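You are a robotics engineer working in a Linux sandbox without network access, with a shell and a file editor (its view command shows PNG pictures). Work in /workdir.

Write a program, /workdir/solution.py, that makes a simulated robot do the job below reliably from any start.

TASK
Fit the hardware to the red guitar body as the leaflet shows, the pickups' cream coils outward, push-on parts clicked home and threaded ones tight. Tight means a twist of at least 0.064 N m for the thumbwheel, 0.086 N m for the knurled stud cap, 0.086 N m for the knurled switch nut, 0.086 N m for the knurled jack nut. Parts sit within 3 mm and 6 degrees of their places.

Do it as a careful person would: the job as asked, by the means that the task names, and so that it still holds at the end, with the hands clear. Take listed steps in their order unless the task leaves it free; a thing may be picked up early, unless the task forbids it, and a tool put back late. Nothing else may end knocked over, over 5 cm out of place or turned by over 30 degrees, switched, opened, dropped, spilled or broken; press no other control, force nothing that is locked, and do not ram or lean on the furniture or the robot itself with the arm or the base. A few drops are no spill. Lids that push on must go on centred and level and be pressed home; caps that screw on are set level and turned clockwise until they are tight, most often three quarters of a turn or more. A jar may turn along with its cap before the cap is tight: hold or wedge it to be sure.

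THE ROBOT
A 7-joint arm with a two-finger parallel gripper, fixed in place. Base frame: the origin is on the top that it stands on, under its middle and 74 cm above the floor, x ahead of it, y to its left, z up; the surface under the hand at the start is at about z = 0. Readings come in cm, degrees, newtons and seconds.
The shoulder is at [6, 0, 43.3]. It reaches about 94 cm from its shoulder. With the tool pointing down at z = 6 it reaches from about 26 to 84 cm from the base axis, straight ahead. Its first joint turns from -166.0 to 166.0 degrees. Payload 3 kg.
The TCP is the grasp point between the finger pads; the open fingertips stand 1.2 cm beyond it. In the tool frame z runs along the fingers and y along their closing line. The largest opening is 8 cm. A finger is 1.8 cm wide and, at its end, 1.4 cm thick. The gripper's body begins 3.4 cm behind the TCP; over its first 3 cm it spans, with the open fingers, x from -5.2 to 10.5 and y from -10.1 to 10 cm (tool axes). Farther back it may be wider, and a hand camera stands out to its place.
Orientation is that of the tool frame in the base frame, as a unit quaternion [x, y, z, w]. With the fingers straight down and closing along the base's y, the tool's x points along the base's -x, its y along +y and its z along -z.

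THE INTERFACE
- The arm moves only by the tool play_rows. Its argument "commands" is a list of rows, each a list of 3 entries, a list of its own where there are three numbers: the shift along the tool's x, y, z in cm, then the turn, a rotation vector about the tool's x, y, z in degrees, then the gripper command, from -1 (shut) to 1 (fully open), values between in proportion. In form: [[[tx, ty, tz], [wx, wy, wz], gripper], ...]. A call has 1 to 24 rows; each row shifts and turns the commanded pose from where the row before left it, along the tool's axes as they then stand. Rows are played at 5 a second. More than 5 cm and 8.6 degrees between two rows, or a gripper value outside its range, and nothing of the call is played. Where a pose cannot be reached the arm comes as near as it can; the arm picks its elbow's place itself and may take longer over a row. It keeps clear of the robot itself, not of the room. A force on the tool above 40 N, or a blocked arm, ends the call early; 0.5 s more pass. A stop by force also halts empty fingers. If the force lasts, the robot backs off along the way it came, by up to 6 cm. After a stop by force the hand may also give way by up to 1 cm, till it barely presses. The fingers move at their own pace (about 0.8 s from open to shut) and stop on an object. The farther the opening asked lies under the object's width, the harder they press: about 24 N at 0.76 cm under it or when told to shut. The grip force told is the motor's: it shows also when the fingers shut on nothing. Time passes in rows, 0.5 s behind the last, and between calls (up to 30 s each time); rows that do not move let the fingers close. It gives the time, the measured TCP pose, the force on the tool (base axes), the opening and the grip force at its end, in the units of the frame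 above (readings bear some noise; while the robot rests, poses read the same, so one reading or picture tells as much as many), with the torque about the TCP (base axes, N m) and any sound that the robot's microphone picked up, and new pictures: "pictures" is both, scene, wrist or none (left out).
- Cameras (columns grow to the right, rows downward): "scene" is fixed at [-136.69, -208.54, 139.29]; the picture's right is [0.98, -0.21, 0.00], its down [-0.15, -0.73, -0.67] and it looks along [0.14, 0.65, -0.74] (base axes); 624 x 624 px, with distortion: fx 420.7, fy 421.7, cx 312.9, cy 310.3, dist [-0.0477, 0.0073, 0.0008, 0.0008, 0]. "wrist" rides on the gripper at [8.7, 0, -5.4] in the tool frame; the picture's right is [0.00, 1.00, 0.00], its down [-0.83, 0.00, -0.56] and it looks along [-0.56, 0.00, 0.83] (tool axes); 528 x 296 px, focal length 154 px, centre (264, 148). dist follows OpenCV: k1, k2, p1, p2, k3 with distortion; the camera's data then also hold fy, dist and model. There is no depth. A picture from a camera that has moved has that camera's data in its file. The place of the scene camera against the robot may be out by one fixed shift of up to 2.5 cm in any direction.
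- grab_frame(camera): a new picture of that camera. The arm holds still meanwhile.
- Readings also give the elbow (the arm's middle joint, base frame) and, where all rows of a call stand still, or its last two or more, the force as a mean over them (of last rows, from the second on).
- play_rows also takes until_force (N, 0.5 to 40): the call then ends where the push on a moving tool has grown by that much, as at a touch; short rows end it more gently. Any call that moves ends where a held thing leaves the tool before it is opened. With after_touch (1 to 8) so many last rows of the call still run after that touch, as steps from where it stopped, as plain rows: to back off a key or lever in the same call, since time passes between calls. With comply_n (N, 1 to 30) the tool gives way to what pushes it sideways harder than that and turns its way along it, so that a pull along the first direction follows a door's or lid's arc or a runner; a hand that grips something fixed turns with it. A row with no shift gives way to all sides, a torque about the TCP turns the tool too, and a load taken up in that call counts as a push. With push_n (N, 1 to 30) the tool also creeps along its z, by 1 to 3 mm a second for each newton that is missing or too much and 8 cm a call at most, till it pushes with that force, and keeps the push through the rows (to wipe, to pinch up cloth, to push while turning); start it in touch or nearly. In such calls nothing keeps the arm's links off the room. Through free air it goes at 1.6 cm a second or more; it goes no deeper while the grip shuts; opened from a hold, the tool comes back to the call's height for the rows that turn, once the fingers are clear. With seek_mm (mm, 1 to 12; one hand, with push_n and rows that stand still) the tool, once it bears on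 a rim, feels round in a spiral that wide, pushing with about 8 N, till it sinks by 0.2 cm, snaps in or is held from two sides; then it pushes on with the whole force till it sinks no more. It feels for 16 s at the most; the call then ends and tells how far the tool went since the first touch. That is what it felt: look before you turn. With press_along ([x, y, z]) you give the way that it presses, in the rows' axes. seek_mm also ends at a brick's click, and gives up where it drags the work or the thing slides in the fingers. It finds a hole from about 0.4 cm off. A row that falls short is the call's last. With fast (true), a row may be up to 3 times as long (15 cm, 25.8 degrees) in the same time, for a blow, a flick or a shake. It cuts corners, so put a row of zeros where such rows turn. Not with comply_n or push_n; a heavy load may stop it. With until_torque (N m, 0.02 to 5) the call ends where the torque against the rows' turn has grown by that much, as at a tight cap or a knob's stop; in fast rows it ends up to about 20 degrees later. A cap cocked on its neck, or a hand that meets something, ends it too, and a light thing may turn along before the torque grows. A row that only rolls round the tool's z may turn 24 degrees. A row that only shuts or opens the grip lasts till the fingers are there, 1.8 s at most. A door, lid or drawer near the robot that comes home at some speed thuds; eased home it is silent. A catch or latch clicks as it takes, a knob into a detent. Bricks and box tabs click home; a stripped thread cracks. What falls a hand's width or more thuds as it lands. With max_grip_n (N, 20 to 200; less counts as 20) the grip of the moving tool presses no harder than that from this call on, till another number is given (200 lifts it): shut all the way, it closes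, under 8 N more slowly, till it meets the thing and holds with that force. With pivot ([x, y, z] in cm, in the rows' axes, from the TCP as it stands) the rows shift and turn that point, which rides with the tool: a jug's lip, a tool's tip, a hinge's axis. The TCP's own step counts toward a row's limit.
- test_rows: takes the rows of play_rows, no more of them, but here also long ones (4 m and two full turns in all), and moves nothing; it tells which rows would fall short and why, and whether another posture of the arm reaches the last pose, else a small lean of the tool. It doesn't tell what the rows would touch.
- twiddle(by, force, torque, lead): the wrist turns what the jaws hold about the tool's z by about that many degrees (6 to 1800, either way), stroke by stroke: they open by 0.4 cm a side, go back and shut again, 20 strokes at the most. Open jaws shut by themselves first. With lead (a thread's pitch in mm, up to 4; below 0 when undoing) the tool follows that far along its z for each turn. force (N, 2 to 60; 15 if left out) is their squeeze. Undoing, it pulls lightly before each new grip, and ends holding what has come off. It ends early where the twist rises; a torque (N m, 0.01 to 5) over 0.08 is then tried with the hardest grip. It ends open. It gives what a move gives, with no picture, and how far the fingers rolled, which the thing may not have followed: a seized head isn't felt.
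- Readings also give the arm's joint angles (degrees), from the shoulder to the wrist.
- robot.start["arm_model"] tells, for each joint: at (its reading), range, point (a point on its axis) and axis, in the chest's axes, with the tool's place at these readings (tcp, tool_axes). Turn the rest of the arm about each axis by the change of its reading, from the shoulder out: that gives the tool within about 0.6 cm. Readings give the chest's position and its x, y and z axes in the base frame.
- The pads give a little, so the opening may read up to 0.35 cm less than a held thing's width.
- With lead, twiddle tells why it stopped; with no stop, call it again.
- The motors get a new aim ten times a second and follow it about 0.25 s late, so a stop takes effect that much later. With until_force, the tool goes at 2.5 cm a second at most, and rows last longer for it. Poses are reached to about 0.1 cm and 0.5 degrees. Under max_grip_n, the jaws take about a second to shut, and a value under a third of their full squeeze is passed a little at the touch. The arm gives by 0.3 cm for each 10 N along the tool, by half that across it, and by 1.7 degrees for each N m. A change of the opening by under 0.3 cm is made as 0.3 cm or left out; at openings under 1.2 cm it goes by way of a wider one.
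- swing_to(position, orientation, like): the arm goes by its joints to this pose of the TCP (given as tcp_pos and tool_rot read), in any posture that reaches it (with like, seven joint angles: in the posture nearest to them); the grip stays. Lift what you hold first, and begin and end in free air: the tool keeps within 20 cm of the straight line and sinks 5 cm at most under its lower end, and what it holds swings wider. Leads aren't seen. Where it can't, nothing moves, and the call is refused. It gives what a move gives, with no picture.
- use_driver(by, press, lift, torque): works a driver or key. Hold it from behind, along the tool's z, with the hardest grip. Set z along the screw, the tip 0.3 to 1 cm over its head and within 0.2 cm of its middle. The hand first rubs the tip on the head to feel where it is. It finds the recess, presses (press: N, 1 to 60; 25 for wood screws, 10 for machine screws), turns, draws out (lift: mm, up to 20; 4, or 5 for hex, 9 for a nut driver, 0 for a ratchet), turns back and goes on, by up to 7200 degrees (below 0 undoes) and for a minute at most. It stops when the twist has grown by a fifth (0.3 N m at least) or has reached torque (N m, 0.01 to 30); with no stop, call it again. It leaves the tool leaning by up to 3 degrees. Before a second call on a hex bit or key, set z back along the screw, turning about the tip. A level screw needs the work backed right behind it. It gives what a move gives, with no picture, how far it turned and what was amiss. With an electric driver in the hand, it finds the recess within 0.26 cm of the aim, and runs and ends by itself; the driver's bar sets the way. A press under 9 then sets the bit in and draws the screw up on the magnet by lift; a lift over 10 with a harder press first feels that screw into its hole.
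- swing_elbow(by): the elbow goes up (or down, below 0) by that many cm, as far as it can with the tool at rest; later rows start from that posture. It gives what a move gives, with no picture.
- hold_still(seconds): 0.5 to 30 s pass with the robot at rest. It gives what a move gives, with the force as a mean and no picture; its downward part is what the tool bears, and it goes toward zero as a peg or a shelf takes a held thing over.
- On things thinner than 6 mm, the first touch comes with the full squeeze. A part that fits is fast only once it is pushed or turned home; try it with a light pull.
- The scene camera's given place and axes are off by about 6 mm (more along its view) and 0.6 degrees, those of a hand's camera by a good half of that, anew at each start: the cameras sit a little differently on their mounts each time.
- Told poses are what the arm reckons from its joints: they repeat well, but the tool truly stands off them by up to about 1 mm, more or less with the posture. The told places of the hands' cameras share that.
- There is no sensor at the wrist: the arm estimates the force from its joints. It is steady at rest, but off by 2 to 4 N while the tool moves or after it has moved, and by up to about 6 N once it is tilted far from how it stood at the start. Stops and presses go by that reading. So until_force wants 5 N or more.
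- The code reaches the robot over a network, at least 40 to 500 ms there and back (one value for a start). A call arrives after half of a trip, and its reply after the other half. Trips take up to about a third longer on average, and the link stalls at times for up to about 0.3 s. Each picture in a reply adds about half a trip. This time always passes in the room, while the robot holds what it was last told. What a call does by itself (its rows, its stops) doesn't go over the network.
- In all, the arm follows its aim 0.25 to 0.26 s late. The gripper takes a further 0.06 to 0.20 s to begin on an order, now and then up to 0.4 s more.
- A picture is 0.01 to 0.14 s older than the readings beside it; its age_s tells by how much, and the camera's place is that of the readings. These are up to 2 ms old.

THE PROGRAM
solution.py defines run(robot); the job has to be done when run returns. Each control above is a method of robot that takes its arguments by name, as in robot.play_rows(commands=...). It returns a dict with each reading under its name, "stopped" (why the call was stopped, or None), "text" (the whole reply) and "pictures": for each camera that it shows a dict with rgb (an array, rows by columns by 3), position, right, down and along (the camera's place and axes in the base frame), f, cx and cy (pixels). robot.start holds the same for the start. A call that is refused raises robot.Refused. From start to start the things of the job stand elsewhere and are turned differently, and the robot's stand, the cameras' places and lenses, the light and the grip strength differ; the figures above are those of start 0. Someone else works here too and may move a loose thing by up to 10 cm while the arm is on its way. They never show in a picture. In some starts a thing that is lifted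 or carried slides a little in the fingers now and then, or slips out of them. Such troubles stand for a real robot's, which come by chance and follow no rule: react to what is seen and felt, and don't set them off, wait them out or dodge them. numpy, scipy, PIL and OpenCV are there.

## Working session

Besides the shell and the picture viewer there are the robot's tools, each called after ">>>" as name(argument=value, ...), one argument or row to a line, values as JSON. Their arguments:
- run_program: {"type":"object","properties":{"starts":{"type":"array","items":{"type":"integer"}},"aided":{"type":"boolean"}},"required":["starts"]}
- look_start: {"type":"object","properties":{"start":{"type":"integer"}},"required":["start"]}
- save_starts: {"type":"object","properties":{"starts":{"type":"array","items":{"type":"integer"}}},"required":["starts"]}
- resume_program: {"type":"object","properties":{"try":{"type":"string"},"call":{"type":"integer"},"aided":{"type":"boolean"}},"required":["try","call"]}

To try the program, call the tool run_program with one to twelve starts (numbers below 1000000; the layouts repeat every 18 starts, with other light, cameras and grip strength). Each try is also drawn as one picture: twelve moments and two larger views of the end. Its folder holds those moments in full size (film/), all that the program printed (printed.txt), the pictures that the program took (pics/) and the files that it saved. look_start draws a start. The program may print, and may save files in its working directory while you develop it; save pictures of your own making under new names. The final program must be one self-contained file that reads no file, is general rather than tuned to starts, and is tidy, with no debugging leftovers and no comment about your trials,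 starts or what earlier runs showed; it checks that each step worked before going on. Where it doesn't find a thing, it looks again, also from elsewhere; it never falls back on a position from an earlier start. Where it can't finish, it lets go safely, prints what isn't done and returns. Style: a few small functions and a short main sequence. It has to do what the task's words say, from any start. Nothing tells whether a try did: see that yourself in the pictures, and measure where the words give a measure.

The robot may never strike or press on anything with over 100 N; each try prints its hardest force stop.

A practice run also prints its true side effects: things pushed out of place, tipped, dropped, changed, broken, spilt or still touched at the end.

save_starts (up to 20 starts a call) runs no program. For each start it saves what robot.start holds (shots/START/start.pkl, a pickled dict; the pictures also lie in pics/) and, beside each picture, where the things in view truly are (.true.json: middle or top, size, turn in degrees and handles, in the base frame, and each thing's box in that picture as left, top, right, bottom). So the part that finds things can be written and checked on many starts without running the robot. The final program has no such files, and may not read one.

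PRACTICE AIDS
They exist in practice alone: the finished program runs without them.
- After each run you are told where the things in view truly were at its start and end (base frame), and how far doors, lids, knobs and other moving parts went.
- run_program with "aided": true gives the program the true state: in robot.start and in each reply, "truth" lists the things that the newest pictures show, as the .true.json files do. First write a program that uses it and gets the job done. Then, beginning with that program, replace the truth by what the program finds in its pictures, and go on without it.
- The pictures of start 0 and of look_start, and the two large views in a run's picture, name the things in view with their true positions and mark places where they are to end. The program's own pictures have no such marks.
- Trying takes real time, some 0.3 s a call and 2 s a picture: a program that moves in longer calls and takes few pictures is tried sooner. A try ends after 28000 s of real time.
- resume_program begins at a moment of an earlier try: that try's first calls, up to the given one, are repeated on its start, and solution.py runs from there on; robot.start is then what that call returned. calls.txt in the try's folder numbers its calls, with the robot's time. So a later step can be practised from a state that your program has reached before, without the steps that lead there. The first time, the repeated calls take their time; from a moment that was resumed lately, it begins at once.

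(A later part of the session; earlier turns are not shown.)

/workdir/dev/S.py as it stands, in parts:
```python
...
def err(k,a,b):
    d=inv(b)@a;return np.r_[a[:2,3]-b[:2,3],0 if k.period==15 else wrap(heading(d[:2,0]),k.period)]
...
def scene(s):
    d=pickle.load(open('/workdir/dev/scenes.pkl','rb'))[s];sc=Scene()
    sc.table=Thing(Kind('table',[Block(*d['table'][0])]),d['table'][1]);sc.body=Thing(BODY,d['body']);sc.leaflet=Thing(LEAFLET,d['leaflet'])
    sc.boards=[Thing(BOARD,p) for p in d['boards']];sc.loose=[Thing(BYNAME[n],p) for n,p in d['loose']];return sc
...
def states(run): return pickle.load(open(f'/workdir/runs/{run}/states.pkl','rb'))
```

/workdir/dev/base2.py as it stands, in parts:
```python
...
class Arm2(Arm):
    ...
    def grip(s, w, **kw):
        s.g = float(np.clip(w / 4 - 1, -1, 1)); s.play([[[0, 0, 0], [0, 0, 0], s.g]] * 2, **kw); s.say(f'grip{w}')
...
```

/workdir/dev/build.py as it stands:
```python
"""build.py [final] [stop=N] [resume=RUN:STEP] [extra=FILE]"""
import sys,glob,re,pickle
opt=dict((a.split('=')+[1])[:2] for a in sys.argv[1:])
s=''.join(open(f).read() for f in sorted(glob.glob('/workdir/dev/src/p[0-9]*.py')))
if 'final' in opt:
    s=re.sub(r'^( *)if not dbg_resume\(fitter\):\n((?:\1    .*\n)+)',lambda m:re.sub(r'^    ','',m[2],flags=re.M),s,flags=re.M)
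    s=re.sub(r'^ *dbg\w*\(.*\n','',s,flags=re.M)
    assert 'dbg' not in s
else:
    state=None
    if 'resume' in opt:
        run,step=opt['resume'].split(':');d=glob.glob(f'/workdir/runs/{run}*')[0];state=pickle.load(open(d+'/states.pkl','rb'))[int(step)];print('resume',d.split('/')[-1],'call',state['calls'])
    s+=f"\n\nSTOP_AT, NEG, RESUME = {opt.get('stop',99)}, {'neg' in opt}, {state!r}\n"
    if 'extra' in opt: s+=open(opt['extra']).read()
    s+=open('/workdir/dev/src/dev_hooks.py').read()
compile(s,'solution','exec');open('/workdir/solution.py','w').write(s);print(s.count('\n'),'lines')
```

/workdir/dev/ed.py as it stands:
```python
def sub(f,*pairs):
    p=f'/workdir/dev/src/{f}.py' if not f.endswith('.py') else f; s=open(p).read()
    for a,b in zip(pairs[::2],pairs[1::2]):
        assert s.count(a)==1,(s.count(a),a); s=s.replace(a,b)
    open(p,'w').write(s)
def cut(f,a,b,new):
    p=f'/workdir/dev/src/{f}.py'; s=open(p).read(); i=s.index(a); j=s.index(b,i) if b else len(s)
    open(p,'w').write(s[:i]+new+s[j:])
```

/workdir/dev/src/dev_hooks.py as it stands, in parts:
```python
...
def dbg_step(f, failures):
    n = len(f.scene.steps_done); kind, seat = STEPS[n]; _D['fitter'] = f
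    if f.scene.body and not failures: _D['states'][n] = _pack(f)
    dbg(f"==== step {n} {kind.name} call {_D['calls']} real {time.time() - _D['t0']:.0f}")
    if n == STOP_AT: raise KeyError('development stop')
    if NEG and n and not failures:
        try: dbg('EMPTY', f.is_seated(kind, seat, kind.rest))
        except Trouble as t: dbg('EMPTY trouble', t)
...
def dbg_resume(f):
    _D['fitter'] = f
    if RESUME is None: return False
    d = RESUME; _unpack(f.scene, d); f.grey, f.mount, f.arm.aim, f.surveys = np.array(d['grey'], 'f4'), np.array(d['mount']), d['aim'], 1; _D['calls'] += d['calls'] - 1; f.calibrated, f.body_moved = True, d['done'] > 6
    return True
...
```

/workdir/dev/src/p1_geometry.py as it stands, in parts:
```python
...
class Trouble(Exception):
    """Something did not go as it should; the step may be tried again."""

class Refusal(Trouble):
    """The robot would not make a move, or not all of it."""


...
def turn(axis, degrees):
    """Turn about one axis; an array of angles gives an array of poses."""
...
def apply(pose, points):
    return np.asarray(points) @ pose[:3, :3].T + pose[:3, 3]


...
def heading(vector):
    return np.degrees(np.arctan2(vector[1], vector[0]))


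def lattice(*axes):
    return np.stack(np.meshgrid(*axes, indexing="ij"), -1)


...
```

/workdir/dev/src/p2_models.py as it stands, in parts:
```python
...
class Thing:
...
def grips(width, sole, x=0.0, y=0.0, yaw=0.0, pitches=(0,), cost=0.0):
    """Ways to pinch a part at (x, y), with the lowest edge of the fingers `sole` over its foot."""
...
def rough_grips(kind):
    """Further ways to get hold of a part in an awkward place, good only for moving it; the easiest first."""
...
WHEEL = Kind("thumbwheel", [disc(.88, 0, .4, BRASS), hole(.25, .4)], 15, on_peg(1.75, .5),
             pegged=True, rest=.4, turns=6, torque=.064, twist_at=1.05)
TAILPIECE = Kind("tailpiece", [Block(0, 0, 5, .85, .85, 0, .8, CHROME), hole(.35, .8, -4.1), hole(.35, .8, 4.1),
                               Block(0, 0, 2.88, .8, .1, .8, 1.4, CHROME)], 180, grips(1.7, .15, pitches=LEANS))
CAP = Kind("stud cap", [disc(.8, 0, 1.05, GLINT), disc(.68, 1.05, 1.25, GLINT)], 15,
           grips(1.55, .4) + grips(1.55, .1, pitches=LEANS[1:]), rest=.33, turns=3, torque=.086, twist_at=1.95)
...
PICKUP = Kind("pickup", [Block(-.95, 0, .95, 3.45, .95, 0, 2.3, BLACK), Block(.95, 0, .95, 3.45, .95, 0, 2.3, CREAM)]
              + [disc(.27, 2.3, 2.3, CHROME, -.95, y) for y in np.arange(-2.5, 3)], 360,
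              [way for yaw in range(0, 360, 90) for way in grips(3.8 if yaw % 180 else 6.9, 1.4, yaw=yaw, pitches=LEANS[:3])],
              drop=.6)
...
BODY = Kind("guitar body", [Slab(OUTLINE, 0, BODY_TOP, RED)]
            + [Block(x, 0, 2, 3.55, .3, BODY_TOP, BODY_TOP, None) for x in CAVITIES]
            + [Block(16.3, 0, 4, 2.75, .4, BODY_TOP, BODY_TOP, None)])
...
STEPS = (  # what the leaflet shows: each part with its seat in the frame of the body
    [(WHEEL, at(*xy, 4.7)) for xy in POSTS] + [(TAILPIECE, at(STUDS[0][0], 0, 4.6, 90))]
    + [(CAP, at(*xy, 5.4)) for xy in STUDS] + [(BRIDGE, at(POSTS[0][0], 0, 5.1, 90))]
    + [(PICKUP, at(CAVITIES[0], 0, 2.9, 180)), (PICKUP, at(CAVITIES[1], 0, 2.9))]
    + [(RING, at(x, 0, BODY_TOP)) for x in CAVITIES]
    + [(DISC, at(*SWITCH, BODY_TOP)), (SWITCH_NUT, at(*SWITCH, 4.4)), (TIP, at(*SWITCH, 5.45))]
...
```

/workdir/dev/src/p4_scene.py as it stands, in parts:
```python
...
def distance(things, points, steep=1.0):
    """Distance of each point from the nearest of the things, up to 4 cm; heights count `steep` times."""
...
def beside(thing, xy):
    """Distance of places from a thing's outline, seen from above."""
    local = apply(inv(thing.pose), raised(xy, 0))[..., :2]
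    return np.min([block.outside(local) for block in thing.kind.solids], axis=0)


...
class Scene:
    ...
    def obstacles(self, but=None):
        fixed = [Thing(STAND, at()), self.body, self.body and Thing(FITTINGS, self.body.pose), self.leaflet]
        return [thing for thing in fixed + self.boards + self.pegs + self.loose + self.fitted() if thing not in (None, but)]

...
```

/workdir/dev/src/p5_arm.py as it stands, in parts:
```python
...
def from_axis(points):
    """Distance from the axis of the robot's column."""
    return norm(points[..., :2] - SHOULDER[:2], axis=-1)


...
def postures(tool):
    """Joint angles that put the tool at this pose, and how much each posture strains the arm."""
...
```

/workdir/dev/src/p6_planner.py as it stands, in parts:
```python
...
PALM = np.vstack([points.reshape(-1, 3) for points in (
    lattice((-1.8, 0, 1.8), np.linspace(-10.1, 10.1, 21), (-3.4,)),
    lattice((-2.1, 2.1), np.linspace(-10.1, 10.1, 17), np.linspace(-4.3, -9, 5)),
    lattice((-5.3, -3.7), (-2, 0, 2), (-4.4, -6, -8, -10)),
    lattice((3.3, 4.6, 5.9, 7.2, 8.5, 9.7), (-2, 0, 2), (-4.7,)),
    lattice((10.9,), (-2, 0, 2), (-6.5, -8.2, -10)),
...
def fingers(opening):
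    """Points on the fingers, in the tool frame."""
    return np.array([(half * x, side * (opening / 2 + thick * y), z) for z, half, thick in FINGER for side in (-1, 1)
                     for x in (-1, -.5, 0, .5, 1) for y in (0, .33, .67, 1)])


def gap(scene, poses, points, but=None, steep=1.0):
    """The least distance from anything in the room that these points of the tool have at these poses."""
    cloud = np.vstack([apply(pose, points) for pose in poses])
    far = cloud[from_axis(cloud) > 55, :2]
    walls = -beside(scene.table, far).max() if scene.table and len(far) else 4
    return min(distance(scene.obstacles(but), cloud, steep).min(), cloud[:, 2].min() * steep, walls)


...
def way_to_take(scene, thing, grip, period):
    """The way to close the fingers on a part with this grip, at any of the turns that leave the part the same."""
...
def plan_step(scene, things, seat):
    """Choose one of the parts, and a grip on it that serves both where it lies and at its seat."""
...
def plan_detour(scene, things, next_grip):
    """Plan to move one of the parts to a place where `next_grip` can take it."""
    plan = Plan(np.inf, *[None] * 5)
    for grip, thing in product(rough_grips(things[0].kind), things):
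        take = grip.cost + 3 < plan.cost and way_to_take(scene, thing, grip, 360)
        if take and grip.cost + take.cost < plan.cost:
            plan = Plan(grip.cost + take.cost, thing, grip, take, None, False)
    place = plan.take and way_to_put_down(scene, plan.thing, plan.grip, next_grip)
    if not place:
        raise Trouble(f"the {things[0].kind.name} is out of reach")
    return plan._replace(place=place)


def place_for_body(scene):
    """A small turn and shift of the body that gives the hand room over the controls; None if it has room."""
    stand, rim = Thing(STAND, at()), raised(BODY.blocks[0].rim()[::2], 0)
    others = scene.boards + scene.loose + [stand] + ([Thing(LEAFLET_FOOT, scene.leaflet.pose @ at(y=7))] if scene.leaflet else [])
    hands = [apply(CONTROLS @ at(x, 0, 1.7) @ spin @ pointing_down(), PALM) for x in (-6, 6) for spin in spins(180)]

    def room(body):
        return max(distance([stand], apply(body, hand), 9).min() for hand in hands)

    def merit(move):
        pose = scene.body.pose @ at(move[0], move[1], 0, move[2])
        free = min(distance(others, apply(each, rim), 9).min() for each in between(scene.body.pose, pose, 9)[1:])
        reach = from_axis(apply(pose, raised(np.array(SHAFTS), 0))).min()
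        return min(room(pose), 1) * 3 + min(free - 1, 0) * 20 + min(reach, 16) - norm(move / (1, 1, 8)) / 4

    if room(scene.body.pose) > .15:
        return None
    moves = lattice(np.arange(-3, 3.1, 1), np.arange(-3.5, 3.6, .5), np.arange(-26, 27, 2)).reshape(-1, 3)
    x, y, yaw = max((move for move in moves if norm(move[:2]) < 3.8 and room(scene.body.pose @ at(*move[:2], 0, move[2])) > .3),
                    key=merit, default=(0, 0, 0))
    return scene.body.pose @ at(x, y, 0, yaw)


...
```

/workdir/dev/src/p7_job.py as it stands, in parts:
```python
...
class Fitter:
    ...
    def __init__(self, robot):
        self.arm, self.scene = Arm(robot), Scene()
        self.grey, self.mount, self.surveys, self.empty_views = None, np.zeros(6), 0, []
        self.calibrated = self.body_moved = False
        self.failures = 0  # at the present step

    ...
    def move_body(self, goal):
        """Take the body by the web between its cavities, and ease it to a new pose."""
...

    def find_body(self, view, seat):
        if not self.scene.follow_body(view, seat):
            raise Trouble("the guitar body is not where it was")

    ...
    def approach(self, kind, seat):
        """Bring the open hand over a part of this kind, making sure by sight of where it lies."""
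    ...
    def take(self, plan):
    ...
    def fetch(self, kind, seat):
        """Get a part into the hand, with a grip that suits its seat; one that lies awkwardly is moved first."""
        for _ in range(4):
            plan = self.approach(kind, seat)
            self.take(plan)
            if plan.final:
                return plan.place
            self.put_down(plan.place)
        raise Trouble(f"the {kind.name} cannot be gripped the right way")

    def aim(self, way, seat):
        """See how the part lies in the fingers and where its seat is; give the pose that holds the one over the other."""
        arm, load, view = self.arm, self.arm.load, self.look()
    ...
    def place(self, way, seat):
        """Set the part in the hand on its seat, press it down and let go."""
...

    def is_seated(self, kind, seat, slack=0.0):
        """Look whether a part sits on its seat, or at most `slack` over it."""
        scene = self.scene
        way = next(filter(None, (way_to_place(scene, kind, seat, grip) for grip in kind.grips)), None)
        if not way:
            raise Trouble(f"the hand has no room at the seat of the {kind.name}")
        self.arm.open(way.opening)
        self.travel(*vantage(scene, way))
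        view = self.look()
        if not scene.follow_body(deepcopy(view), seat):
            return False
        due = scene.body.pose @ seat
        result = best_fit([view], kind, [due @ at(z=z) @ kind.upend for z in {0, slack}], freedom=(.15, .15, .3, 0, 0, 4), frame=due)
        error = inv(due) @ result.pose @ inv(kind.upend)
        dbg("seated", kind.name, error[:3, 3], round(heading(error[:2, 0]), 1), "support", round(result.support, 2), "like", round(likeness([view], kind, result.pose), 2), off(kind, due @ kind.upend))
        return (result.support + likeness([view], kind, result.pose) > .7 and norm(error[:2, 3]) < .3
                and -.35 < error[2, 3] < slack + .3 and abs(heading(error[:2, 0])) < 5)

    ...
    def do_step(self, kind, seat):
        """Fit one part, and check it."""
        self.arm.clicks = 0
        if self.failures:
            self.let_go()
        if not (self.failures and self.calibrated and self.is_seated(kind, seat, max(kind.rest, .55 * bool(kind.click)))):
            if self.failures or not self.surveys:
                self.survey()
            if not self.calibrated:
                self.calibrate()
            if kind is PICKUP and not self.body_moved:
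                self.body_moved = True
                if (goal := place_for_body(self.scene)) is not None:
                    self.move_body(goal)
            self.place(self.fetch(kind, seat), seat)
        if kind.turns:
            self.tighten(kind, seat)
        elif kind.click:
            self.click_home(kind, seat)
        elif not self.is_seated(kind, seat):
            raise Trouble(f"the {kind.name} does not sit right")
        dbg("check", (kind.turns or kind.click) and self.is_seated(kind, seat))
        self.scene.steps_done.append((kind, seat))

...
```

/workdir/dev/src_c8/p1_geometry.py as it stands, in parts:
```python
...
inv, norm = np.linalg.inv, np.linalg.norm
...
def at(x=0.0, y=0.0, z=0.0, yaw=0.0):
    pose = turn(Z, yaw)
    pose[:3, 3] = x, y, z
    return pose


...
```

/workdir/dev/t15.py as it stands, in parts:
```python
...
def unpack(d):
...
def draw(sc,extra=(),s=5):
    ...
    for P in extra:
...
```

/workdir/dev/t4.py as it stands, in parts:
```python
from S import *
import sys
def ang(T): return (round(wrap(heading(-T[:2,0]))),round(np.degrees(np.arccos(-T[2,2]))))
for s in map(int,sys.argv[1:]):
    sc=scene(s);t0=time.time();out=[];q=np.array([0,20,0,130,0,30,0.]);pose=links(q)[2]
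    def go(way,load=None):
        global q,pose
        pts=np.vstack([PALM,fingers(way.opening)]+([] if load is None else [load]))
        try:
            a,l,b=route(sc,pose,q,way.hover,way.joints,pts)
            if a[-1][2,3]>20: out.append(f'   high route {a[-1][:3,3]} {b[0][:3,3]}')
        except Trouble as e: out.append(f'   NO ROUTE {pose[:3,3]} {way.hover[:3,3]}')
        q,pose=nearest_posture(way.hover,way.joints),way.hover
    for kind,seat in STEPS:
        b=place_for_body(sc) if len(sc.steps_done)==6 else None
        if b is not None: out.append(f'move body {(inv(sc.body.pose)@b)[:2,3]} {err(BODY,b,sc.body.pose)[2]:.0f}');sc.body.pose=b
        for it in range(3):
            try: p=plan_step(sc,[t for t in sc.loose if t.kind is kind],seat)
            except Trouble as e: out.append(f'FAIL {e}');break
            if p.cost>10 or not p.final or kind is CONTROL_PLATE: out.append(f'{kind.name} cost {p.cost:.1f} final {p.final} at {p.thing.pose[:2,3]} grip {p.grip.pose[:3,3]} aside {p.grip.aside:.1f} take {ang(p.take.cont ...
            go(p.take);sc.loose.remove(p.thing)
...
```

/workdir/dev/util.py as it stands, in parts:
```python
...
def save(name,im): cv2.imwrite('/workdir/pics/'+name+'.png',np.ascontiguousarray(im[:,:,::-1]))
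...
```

```bash
cd /workdir/dev; cat > t20.py <<'E'
from S import *
from t15 import unpack,draw
sc=unpack(states('038_start6')[3])
cap=min([t for t in sc.loose if t.kind is CAP],key=lambda t:from_axis(t.pose[:3,3]));print(cap.pose[:3,3],[ (t.kind.name,t.pose[:2,3].round()) for t in sc.loose if norm(t.pose[:2,3]-cap.pose[:2,3])<20])
res=[]
for g in rough_grips(CAP):
    c=cap.pose@g.pose@at(y=g.aside);P=apply(c,PALM)
    ds={o.kind.name:distance([o],P,3).min() for o in sc.obstacles(cap)};ds['table']=P[:,2].min()*3
    F=apply(c,fingers(g.width+2*abs(g.aside)+.4));f=distance(sc.obstacles(cap),F,6).min()
    res.append((min(min(ds.values()),f),min(ds,key=ds.get),round(f,2),c[:3,2].round(2),c[:3,3].round(1),round(g.aside,1),len(postures(c)[0]),round(ds['robot stand'],2)))
res.sort(key=lambda r:-r[0])
for r in res[:12]:print(r)
print();
for r in sorted(res,key=lambda r:-r[-1])[:8]:print(r)
save('a',draw(sc,s=6)[200:700,100:600])
E
python t20.py
```

```text
[15.6 16.2  0. ] [('stud cap', array([25., 17.])), ('stud cap', array([16., 16.]))]
(np.float64(0.31637083786232445), 'table', np.float64(2.96), array([-0.39, -0.68, -0.62]), array([17.2, 16.2,  1.6]), -1.4, 52, np.float64(0.44))
(np.float64(0.24678349675275654), 'robot stand', np.float64(2.58), array([-0.3 , -0.73, -0.62]), array([17.2, 16.4,  1.6]), -1.4, 52, np.float64(0.25))
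(np.float64(0.19416452480255728), 'robot stand', np.float64(1.22), array([-0.3 , -0.73, -0.62]), array([18.5, 15.8,  1.6]), -2.8, 52, np.float64(0.19))
(np.float64(0.07348480983500139), 'robot stand', np.float64(4.0), array([-0.61,  0.35, -0.71]), array([17.1, 18.6,  1.6]), 2.8, 106, np.float64(0.07))
(np.float64(0.07348480983500139), 'robot stand', np.float64(3.94), array([-0.65,  0.27, -0.71]), array([16.8, 18.7,  1.6]), 2.8, 86, np.float64(0.07))
(np.float64(0.07348480983500139), 'robot stand', np.float64(4.0), array([-0.65,  0.27, -0.71]), array([16.3, 18.9,  1.6]), 2.8, 91, np.float64(0.07))
(np.float64(-0.030423773423115114), 'robot stand', np.float64(2.79), array([-0.39, -0.68, -0.62]), array([16.9, 15.7,  1.6]), -1.4, 53, np.float64(-0.03))
(np.float64(-0.04293861260399581), 'robot stand', np.float64(1.14), array([-0.2 , -0.76, -0.62]), array([18.5, 16.2,  1.6]), -2.8, 52, np.float64(-0.04))
(np.float64(-0.04936000641892419), 'guitar body', np.float64(0.63), array([-0.39, -0.68, -0.62]), array([18.4, 15.5,  1.6]), -2.8, 52, np.float64(0.46))
(np.float64(-0.06378195189678483), 'guitar body', np.float64(3.81), array([-0.61,  0.35, -0.71]), array([17.6, 18.3,  1.6]), 2.8, 99, np.float64(0.1))
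(np.float64(-0.12797290654766016), 'robot stand', np.float64(3.7), array([-0.73, -0.3 , -0.62]), array([15.2, 19.1,  1.6]), 2.8, 50, np.float64(-0.13))
(np.float64(-0.13347017472040718), 'guitar body', np.float64(3.94), array([-0.65,  0.27, -0.71]), array([16.3, 17.4,  1.6]), 1.4, 90, np.float64(0.06))

(np.float64(-4.789600367622299), 'guitar body', np.float64(-1.5), array([-0.68, -0.39, -0.62]), array([17.7, 14.2,  1.6]), -2.8, 52, np.float64(1.37))
(np.float64(-0.7729647589705947), 'guitar body', np.float64(3.29), array([-0.73,  0.3 , -0.62]), array([17.4, 18.5,  1.6]), 2.8, 57, np.float64(1.28))
(np.float64(-5.520998600945686), 'guitar body', np.float64(-1.86), array([-0.73, -0.3 , -0.62]), array([17.4, 13.9,  1.6]), -2.8, 52, np.float64(1.28))
(np.float64(-3.6975516814086213), 'guitar body', np.float64(-1.13), array([-0.63, -0.48, -0.62]), array([17.9, 14.4,  1.6]), -2.8, 52, np.float64(1.23))
(np.float64(-1.3766567956547895), 'guitar body', np.float64(3.61), array([-0.68,  0.39, -0.62]), array([17.7, 18.2,  1.6]), 2.8, 61, np.float64(1.2))
(np.float64(-2.3528334201799757), 'guitar body', np.float64(-0.52), array([-0.56, -0.56, -0.62]), array([18.1, 14.8,  1.6]), -2.8, 53, np.float64(1.2))
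(np.float64(-1.3677971971380023), 'guitar body', np.float64(3.08), array([-0.76,  0.2 , -0.62]), array([17.1, 18.7,  1.6]), 2.8, 56, np.float64(1.18))
(np.float64(-5.653485423843245), 'guitar body', np.float64(-1.92), array([-0.76, -0.2 , -0.62]), array([17.1, 13.7,  1.6]), -2.8, 52, np.float64(1.18))
```

View /workdir/pics/a.png

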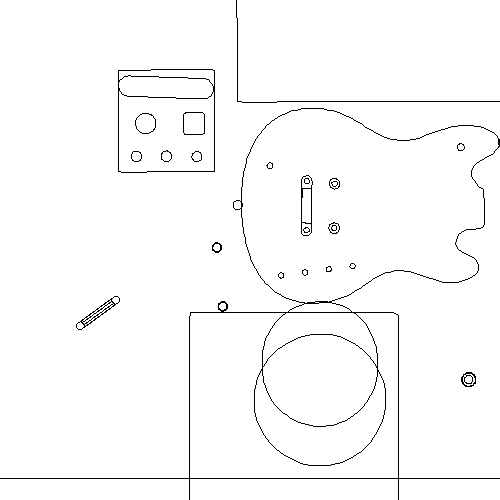

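```bash
cd /workdir/dev; sed -i 's/if len(sc.steps_done)==6 else None/if len(sc.steps_done)==WHEN else None/; s/^import sys$/import sys,os\nWHEN=int(os.environ.get("WHEN",0))/' t4.py; (python t4.py 3 4 5 > /tmp/t4a.txt 2>&1 &) ; python t4.py 6 15 16 > /tmp/t4b.txt 2>&1; sleep 8; cat /tmp/t4a.txt /tmp/t4b.txt | grep -v "high route" | cut -c1-220
```

```text
== 3 18 s
  move body [-3. -2.] -22
  tailpiece cost 6.1 final False at [ 3.1 30. ] grip [ 0.   -0.    1.34] aside -2.8 take (178, 0) 3.3 play 6.2 place [ 4.   44.    1.34] (-120, 0) 5.0 play 1.1
  FAIL the bridge is out of reach
  control plate cost 10.5 final True at [50.5 37. ] grip [-6.  0.  1.] aside 0.0 take (89, 0) 2.0 play 1.1 place [23.74 21.28  5.5 ] (-107, 0) 7.0 play 1.1
== 4 19 s
  move body [-1. -0.] -14
  tailpiece cost 12.8 final True at [-2.1 31.3] grip [0.14 0.   1.63] aside 0.0 take (165, 45) 6.1 play 1.1 place [31.82 18.7   6.23] (-9, 45) 2.2 play 1.1
  control plate cost 8.2 final True at [47.2 40.3] grip [-6.  0.  1.] aside 0.0 take (77, 0) 2.1 play 1.1 place [20.79 24.64  5.5 ] (-91, 0) 4.6 play 1.1
== 5 18 s
  move body [-2. -1.] -26
  pickup cost 3.5 final False at [ 57.6 -35.3] grip [-0.    0.    1.35] aside -0.2 take (57, 0) 3.3 play 1.0 place [ 55.   -49.     1.35] (30, 0) 4.6 play 1.1
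  control plate cost 8.2 final True at [45.7 40. ] grip [6. 0. 1.] aside 0.0 take (89, 0) 2.0 play 1.1 place [23.91 22.3   5.5 ] (75, 0) 4.7 play 1.1
== 6 22 s
  move body [-0.  -2.5] -26
  FAIL the stud cap is out of reach
  switch tip cost 5.4 final False at [ 41.2 -54.5] grip [0.   0.   1.29] aside 0.0 take (-86, 0) 3.3 play 0.7 place [ 22.   -40.     1.29] (67, 0) 4.6 play 1.1
  control plate cost 8.7 final True at [52.1 25.6] grip [6. 0. 1.] aside 0.0 take (90, 0) 2.0 play 1.1 place [25.84 10.05  5.5 ] (72, 0) 5.2 play 1.1
== 15 16 s
  move body [-0.  0.] -8
  switch tip cost 5.3 final False at [ 25.8 -14.9] grip [ 0.   -0.    1.29] aside 0.0 take (157, 0) 3.4 play 1.1 place [ 22.   -28.     1.29] (120, 0) 5.0 play 1.1
  control plate cost 8.1 final True at [43.5 45.5] grip [6. 0. 1.] aside 0.0 take (90, 0) 2.0 play 1.1 place [22.32 25.37  5.5 ] (93, 0) 4.6 play 1.1
== 16 17 s
  move body [ 1.  -1.5] -26
  control plate cost 9.5 final True at [44.5 24.2] grip [6. 0. 1.] aside 0.0 take (86, 0) 2.1 play 1.1 place [25.42  8.35  5.5 ] (72, 0) 5.9 play 1.1
```

```bash
cd /workdir/dev; cat > t20.py <<'E'
from S import *
from t15 import unpack,draw
sc=scene(6);sc.steps_done=STEPS[:4]
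sc.loose=[t for t in sc.loose if t.kind not in (WHEEL,TAILPIECE)]
cap=min([t for t in sc.loose if t.kind is CAP],key=lambda t:from_axis(t.pose[:3,3]));sc.loose=[t for t in sc.loose if t.kind is not CAP]+[cap];print(cap.pose[:3,3])
cap.pose[:2,3]=15.26,16.03
for moved in (0,1):
  if moved: sc.body.pose=sc.body.pose@at(0,-2.5,0,-26)
  res=[]
  for g in rough_grips(CAP):
    c=cap.pose@g.pose@at(y=g.aside);P=apply(c,PALM)
    ds={o.kind.name:distance([o],P,3).min() for o in sc.obstacles(cap)};ds['table']=P[:,2].min()*3
    F=apply(c,fingers(g.width+2*abs(g.aside)+.4));f=distance(sc.obstacles(cap),F,6).min()
    res.append((min(min(ds.values()),f),min(ds,key=ds.get),round(f,2),c[:3,2].round(2),c[:3,3].round(1),round(g.aside,1),round(ds['robot stand'],2),g))
  res.sort(key=lambda r:-r[0])
  for r in res[:8]:
    g=r[-1];c=cap.pose@g.pose@at(y=g.aside);w=way_to_take(sc,cap,g,360);print(np.round(r[0],2),*r[1:-1],len(postures(c)[0]),w and w.cost)
  print()
E
python t20.py
```

```text
[15.3 16.   0. ]
0.2 robot stand 3.11 [-0.37 -0.7  -0.62] [16.9 16.   1.6] -1.4 0.2 52 None
0.14 robot stand 0.76 [-0.37 -0.7  -0.62] [18.1 15.4  1.6] -2.8 0.14 52 None
0.07 robot stand 4.0 [-0.62  0.33 -0.71] [16.7 18.4  1.6] 2.8 0.07 102 None
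0.07 robot stand 3.96 [-0.66  0.25 -0.71] [16.4 18.6  1.6] 2.8 0.07 84 None
0.07 robot stand 3.81 [-0.62  0.33 -0.71] [17.1 18.2  1.6] 2.8 0.07 99 None
0.01 robot stand 3.42 [-0.28 -0.74 -0.62] [16.8 16.3  1.6] -1.4 0.01 52 None
-0.03 robot stand 1.37 [-0.28 -0.74 -0.62] [18.1 15.8  1.6] -2.8 -0.03 52 None
-0.24 robot stand 2.87 [-0.37 -0.7  -0.62] [16.6 15.6  1.6] -1.4 -0.24 52 None

0.2 robot stand 3.17 [-0.37 -0.7  -0.62] [16.9 16.   1.6] -1.4 0.2 52 None
0.07 robot stand 4.0 [-0.62  0.33 -0.71] [16.7 18.4  1.6] 2.8 0.07 102 None
0.07 robot stand 4.0 [-0.66  0.25 -0.71] [16.4 18.6  1.6] 2.8 0.07 84 None
0.07 robot stand 4.0 [-0.69  0.16 -0.71] [16.  18.7  1.6] 2.8 0.07 61 None
0.07 robot stand 4.0 [-0.66  0.25 -0.71] [16.8 18.4  1.6] 2.8 0.07 80 None
0.07 robot stand 3.92 [-0.69  0.16 -0.71] [16.5 18.6  1.6] 2.8 0.07 58 None
0.06 guitar body 4.0 [-0.74  0.28 -0.62] [16.  18.7  1.6] 2.8 0.42 58 None
0.01 robot stand 3.48 [-0.28 -0.74 -0.62] [16.8 16.3  1.6] -1.4 0.01 52 None
```

```bash
cd /workdir/dev; cat > t21.py <<'E'
from S import *
from scipy.optimize import differential_evolution as de
sc=scene(6);sc.steps_done=STEPS[:4]
sc.loose=[t for t in sc.loose if t.kind not in (WHEEL,TAILPIECE)]
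cap=min([t for t in sc.loose if t.kind is CAP],key=lambda t:from_axis(t.pose[:3,3]));sc.loose=[t for t in sc.loose if t.kind is not CAP]+[cap]
cap.pose=at(15.26,16.03)
obs=[o for o in sc.obstacles(cap) if o.kind.name in('robot stand','guitar body','parts board')]
def pose(p):
    yaw,pitch,roll,aside,along,sole=p
    c=cap.pose@at(yaw=yaw)@at(along)@turn(X,roll)@grips(1.6,0,pitches=(pitch,))[0].pose@at(y=aside)
    F=apply(c,fingers(1.6+2*abs(aside)+.7));return at(z=sole-F[:,2].min())@c
def f(p):
    P=apply(pose(p),PALM);return -min(distance(obs,P,1).min(),P[:,2].min()+.3)
for name,b in (('base',[(90,270),(-55,-20),(0,0),(-2.8,2.8),(-.5,.5),(.12,.12)]),('sole',[(90,270),(-60,-20),(0,0),(-2.8,2.8),(-.5,.5),(.12,.6)]),('roll',[(90,270),(-55,-20),(-6,6),(-2.8,2.8),(-.5,.5),(.12,.12)]),('along',[(90,270),(-55,-20),(0,0),(-2.8,2.8),(-.9,.5),(.12,.12)])):
  for yr in ((90,190),(190,270)):
    b[0]=yr;r=de(f,b,maxiter=30,popsize=10,seed=1,polish=False);print(name,round(-r.fun,2),r.x.round(2),pose(r.x)[:3,2].round(2))
E
python t21.py
```

```text
base -0.08 [ 90.76 -55.     0.    -2.23   0.45   0.12] [ 0.01 -0.82 -0.57]
base -1.08 [193.42 -21.52   0.    -1.45  -0.49   0.12] [ 0.36  0.09 -0.93]
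sole -0.04 [ 92.21 -55.45   0.    -2.52   0.36   0.12] [ 0.03 -0.82 -0.57]
sole -1.08 [190.29 -21.59   0.    -0.92   0.04   0.13] [ 0.36  0.07 -0.93]
roll -0.08 [ 90.25 -55.    -0.05  -2.32   0.28   0.12] [ 0.   -0.82 -0.57]
roll -1.14 [192.28 -38.29  -0.01   0.1    0.22   0.12] [ 0.61  0.13 -0.78]
along -0.08 [ 91.26 -54.99   0.    -1.88   0.34   0.12] [ 0.02 -0.82 -0.57]
along -1.08 [201.73 -21.52   0.    -0.22  -0.82   0.12] [ 0.34  0.14 -0.93]
```

```bash
cd /workdir/dev; sed -i 's/for yr in ((90,190),(190,270))/for yr in ((-60,10),(10,95))/' t21.py; python t21.py
```

```text
base 0.11 [-21.7  -49.46   0.     2.78  -0.28   0.12] [-0.71  0.28 -0.65]
base 0.39 [ 60.91 -52.05   0.    -2.21   0.48   0.12] [-0.38 -0.69 -0.61]
sole 0.32 [-22.01 -49.82   0.     2.79  -0.4    0.38] [-0.71  0.29 -0.65]
sole 0.36 [ 61.23 -53.17   0.    -2.29   0.39   0.24] [-0.39 -0.7  -0.6 ]
roll 0.52 [-14.84 -49.38  -4.97   2.8   -0.38   0.12] [-0.75  0.14 -0.65]
roll 0.51 [ 58.43 -53.51  -5.38  -2.76   0.5    0.12] [-0.37 -0.71 -0.59]
along 0.13 [-25.02 -51.38   0.     2.74  -0.88   0.12] [-0.71  0.33 -0.62]
along 0.4 [ 61.07 -52.02   0.    -2.24   0.47   0.12] [-0.38 -0.69 -0.62]
```

```bash
cd /workdir/dev; cat > t21.py <<'E'
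from S import *
from scipy.optimize import differential_evolution as de
sc=scene(6);sc.steps_done=STEPS[:4]
sc.loose=[t for t in sc.loose if t.kind not in (WHEEL,TAILPIECE)]
cap=min([t for t in sc.loose if t.kind is CAP],key=lambda t:from_axis(t.pose[:3,3]));sc.loose=[t for t in sc.loose if t.kind is not CAP]+[cap]
cap.pose=at(15.26,16.03);print(sc.body.pose[:2,3],heading(sc.body.pose[:2,0]))
D=np.vstack([PALM,lattice((-2.1,2.1),np.linspace(-10.1,10.1,60),np.linspace(-4.1,-9,16)).reshape(-1,3),lattice(np.linspace(2,9.7,25),(-2,0,2),(-4.7,)).reshape(-1,3)])
def pose(p):
    yaw,pitch,roll,aside,along,sole=p
    c=cap.pose@at(yaw=yaw)@at(along)@turn(X,roll)@grips(1.6,0,pitches=(pitch,))[0].pose@at(y=aside)
    F=apply(c,fingers(1.6+2*abs(aside)+.7));return at(z=sole-F[:,2].min())@c
def f(p):
    P=apply(pose(p),D);return -min(distance(obs,P,1).min(),P[:,2].min()*3+.3)
home=sc.body.pose
for sh in (at(),at(3.5),at(2.5,-2.5,0,-26),at(0,0,0,20)):
 sc.body.pose=home@sh;obs=[o for o in sc.obstacles(cap) if o.kind.name in('robot stand','guitar body','parts board')]
 for name,b in (('base',[(90,270),(-55,-20),(0,0),(-2.8,2.8),(-.5,.5),(.12,.12)]),('roll',[(90,270),(-55,-20),(-6,6),(-2.8,2.8),(-.5,.5),(.12,.12)])):
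  for yr in ((-60,10),(10,95)):
    b[0]=yr;r=de(f,b,maxiter=20,popsize=8,seed=1,polish=False);print(sh[:2,3],name,round(-r.fun,2),r.x.round(2),pose(r.x)[:3,2].round(2),flush=True)
E
python t21.py
```

```text
[32.27 -8.29] -90.43886975375062
[0. 0.] base 0.05 [-25.49 -48.45   0.     2.72  -0.11   0.12] [-0.68  0.32 -0.66]
[0. 0.] base 0.13 [ 58.02 -53.25   0.    -1.39   0.46   0.12] [-0.42 -0.68 -0.6 ]
[0. 0.] roll 0.36 [-15.89 -49.45  -5.64   2.72  -0.28   0.12] [-0.75  0.15 -0.65]
[0. 0.] roll 0.29 [ 56.9  -54.84  -5.23  -2.22   0.41   0.12] [-0.4  -0.71 -0.57]
[3.5 0. ] base 0.58 [-25.57 -51.06   0.     2.76   0.44   0.12] [-0.7   0.34 -0.63]
[3.5 0. ] base 0.43 [ 42.24 -52.41   0.    -2.12   0.38   0.12] [-0.59 -0.53 -0.61]
[3.5 0. ] roll 1.06 [-13.98 -53.34  -5.95   2.75   0.47   0.12] [-0.79  0.13 -0.59]
[3.5 0. ] roll 0.58 [ 43.45 -54.11  -4.84  -2.68   0.33   0.12] [-0.55 -0.59 -0.58]
[ 2.5 -2.5] base 0.58 [-25.74 -51.61   0.     2.74   0.34   0.12] [-0.71  0.34 -0.62]
[ 2.5 -2.5] base 0.3 [ 50.81 -52.8    0.    -1.81   0.49   0.12] [-0.5  -0.62 -0.6 ]
[ 2.5 -2.5] roll 0.96 [-14.52 -53.02  -5.94   2.7    0.24   0.12] [-0.79  0.14 -0.6 ]
[ 2.5 -2.5] roll 0.53 [ 50.75 -54.68  -5.86  -2.74   0.48   0.12] [-0.47 -0.67 -0.58]
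[0. 0.] base -0.09 [-26.69 -42.93   0.     2.79   0.49   0.12] [-0.61  0.31 -0.73]
[0. 0.] base 0.13 [ 57.51 -53.24   0.    -1.27   0.5    0.12] [-0.43 -0.68 -0.6 ]
[0. 0.] roll 0.35 [-15.14 -44.5   -5.87   2.77   0.49   0.12] [-0.7   0.11 -0.71]
[0. 0.] roll 0.3 [ 57.81 -54.71  -5.7   -2.49   0.46   0.12] [-0.39 -0.72 -0.57]
```

```bash
cd /workdir/dev; cat > e.py <<'E'
from ed import *
sub('p1_geometry','''class Refusal(Trouble):''','''class Cramped(Trouble):
    """There is no room for the hand to take a part."""


class Refusal(Trouble):''')
sub('p6_planner','raise Trouble(f"the {things[0].kind.name} is out of reach")','raise Cramped(f"the {things[0].kind.name} is out of reach")',
'''def place_for_body(scene):
    """A small turn and shift of the body that gives the hand room over the controls; None if it has room."""''',
'''def place_for_body(scene, cramped):
    """The body's pose after a small turn and shift, if the hand needs that over the controls or at the cramped parts."""''',
'''        return min(room(pose), 1) * 3 + min(free - 1, 0) * 20 + min(reach, 16) - norm(move / (1, 1, 8)) / 4

    if room(scene.body.pose) > .15:
        return None
''','''        apart = sum(min(beside(Thing(BODY, pose), thing.pose[:2, 3]), 15) for thing in cramped)
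        return min(room(pose), 1) * 3 + min(free - 1, 0) * 20 + min(reach, 16) + 2 * apart - norm(move / (1, 1, 8)) / 4

    if room(scene.body.pose) > .15 and not cramped:
        return scene.body.pose
''')
sub('p7_job','''        self.calibrated = self.body_moved = False
''','''        self.calibrated, self.body_goal, self.body_settled = False, None, False
''',
'''    def find_body(self''','''    def make_room(self, cramped=()):
        """Move the body a little if the hand needs it. That is done once, and before the pickups fill the cavities."""
        if self.body_goal is None:
            self.body_goal = place_for_body(self.scene, cramped)
        if self.body_goal is not self.scene.body.pose:
            self.move_body(self.body_goal)
        self.body_settled = True

    def find_body(self''',
'''            plan = self.approach(kind, seat)
            self.take(plan)
''','''            try:
                plan = self.approach(kind, seat)
            except Cramped:
                if self.body_settled:
                    raise
                self.make_room([thing for thing in self.scene.loose if thing.kind is kind])
                continue
            self.take(plan)
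''',
'''            if kind is PICKUP and not self.body_moved:
                self.body_moved = True
                if (goal := place_for_body(self.scene)) is not None:
                    self.move_body(goal)
''','''            if kind is PICKUP and not self.body_settled:
                self.make_room()
''')
sub('/workdir/dev/src/dev_hooks.py','f.calibrated, f.body_moved = True','f.calibrated, f.body_settled = True')
sub('/workdir/dev/t4.py','''        b=place_for_body(sc) if len(sc.steps_done)==WHEN else None
        if b is not None: out''','''        b=place_for_body(sc,()) if len(sc.steps_done)==6 and not moved else None
        if b is not None and b is not sc.body.pose: out''',
'''            except Trouble as e: out.append(f'FAIL {e}');break
''','''            except Trouble as e:
                out.append(f'FAIL {e}')
                if moved or len(sc.steps_done)>6: break
                moved=True;b=place_for_body(sc,[t for t in sc.loose if t.kind is kind]);out.append(f'early move body {(inv(sc.body.pose)@b)[:2,3]} {err(BODY,b,sc.body.pose)[2]:.0f}');sc.body.pose=b;continue
''','sc=scene(s);t0','sc=scene(s);moved=False;t0')
E
python e.py; python t4.py 6 | cut -c1-220; cat > t20.py <<'E'
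from S import *
sc=scene(6);sc.steps_done=STEPS[:4]
sc.loose=[t for t in sc.loose if t.kind not in (WHEEL,TAILPIECE)]
cap=min([t for t in sc.loose if t.kind is CAP],key=lambda t:from_axis(t.pose[:3,3]));sc.loose=[t for t in sc.loose if t.kind is not CAP]+[cap]
home=sc.body.pose;sc.body.pose=place_for_body(sc,[cap]);print((inv(home)@sc.body.pose)[:2,3],err(BODY,sc.body.pose,home))
for x in (15.1,15.26,15.4):
  for yaw in (0,2.5,5):
    cap.pose=at(x,16.03,0,yaw)
    try: p=plan_step(sc,[cap],STEPS[4][1]);print(x,yaw,round(p.cost,1),p.take.contact[:3,2].round(2),p.take.contact[:3,3].round(1),p.grip.aside,p.take.opening,round(gap(sc,[p.take.contact],PALM,cap),2),p.take.hover[:3,3].round(1),p.place.contact[:3,3].round(1))
    except Trouble as e: print(x,yaw,e)
E
python t20.py
```

```text
== 6 29 s
     high route [49.71  0.   20.34] [40.6 30.6  9.7]
  FAIL the stud cap is out of reach
  early move body [ 3. -2.] -24
  stud cap cost 10.7 final False at [15.3 16. ] grip [-0.13  0.23  1.57] aside -1.4 take (47, 52) 4.1 play 3.9 place [25.   35.26  1.57] (90, 52) 6.5 play 1.1
  switch tip cost 5.4 final False at [ 41.2 -54.5] grip [0.   0.   1.29] aside 0.0 take (-86, 0) 3.3 play 0.7 place [ 22.   -40.     1.29] (67, 0) 4.6 play 1.1
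  control plate cost 9.0 final True at [52.1 25.6] grip [6. 0. 1.] aside 0.0 take (90, 0) 2.0 play 1.1 place [25.68  6.9   5.5 ] (74, 0) 5.5 play 1.1
[ 3. -2.] [ -2.02  -2.98 -24.  ]
15.1 0 10.2 [-0.76  0.2  -0.62] [15.4 16.   1.6] 0.0 2.6817081702564565 0.11 [19.1 15.   4.6] [25.1 35.3  1.6]
15.1 2.5 10.9 [-0.77  0.17 -0.62] [15.7 17.3  1.6] 1.4 5.481708170256455 0.11 [15.7 17.3  4.6] [25.1 35.3  1.6]
15.1 5 10.9 [-0.78  0.14 -0.62] [15.6 17.4  1.6] 1.4 5.481708170256455 0.11 [15.6 17.4  4.6] [25.1 35.3  1.6]
15.26 0 9.6 [-0.76  0.2  -0.62] [15.5 16.   1.6] 0.0 2.6817081702564565 0.11 [19.2 15.   4.6] [25.1 35.3  1.6]
15.26 2.5 10.7 [-0.53 -0.58 -0.62] [16.5 15.3  1.6] -1.4 5.493629843283861 0.11 [19.1 18.1  4.6] [25.1 35.3  1.6]
15.26 5 9.6 [-0.75  0.24 -0.62] [15.5 16.   1.6] 0.0 2.69706045487659 0.11 [19.2 14.8  4.6] [25.1 35.2  1.6]
15.4 0 10.7 [-0.76  0.2  -0.62] [15.7 16.   1.6] 0.0 2.6817081702564565 0.11 [19.4 15.   4.6] [28.1 35.3  1.6]
15.4 2.5 10.7 [-0.53 -0.58 -0.62] [16.6 15.3  1.6] -1.4 5.493629843283861 0.11 [19.2 18.1  4.6] [28.1 35.3  1.6]
15.4 5 9.6 [-0.75  0.24 -0.62] [15.6 16.   1.6] 0.0 2.69706045487659 0.11 [19.3 14.8  4.6] [28.1 35.2  1.6]
```

```bash
cd /workdir/dev; cat > e.py <<'E'
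from ed import *
sub('p7_job','''    def is_seated(self, kind, seat, slack=0.0):
        """Look whether a part sits on its seat, or at most `slack` over it."""
        scene = self.scene
''','''    def is_seated(self, kind, seat):
        """Look whether a part sits on its seat; one that is to be turned or pushed home may still stand proud."""
        scene, slack = self.scene, .55 if kind.click else kind.rest
''','self.is_seated(kind, seat, max(kind.rest, .55 * bool(kind.click))))','self.is_seated(kind, seat))')
sub('/workdir/dev/src/dev_hooks.py',"f.is_seated(kind, seat, kind.rest)","f.is_seated(kind, seat)")
E
python e.py; python build.py neg
```

```text
1606 lines
```

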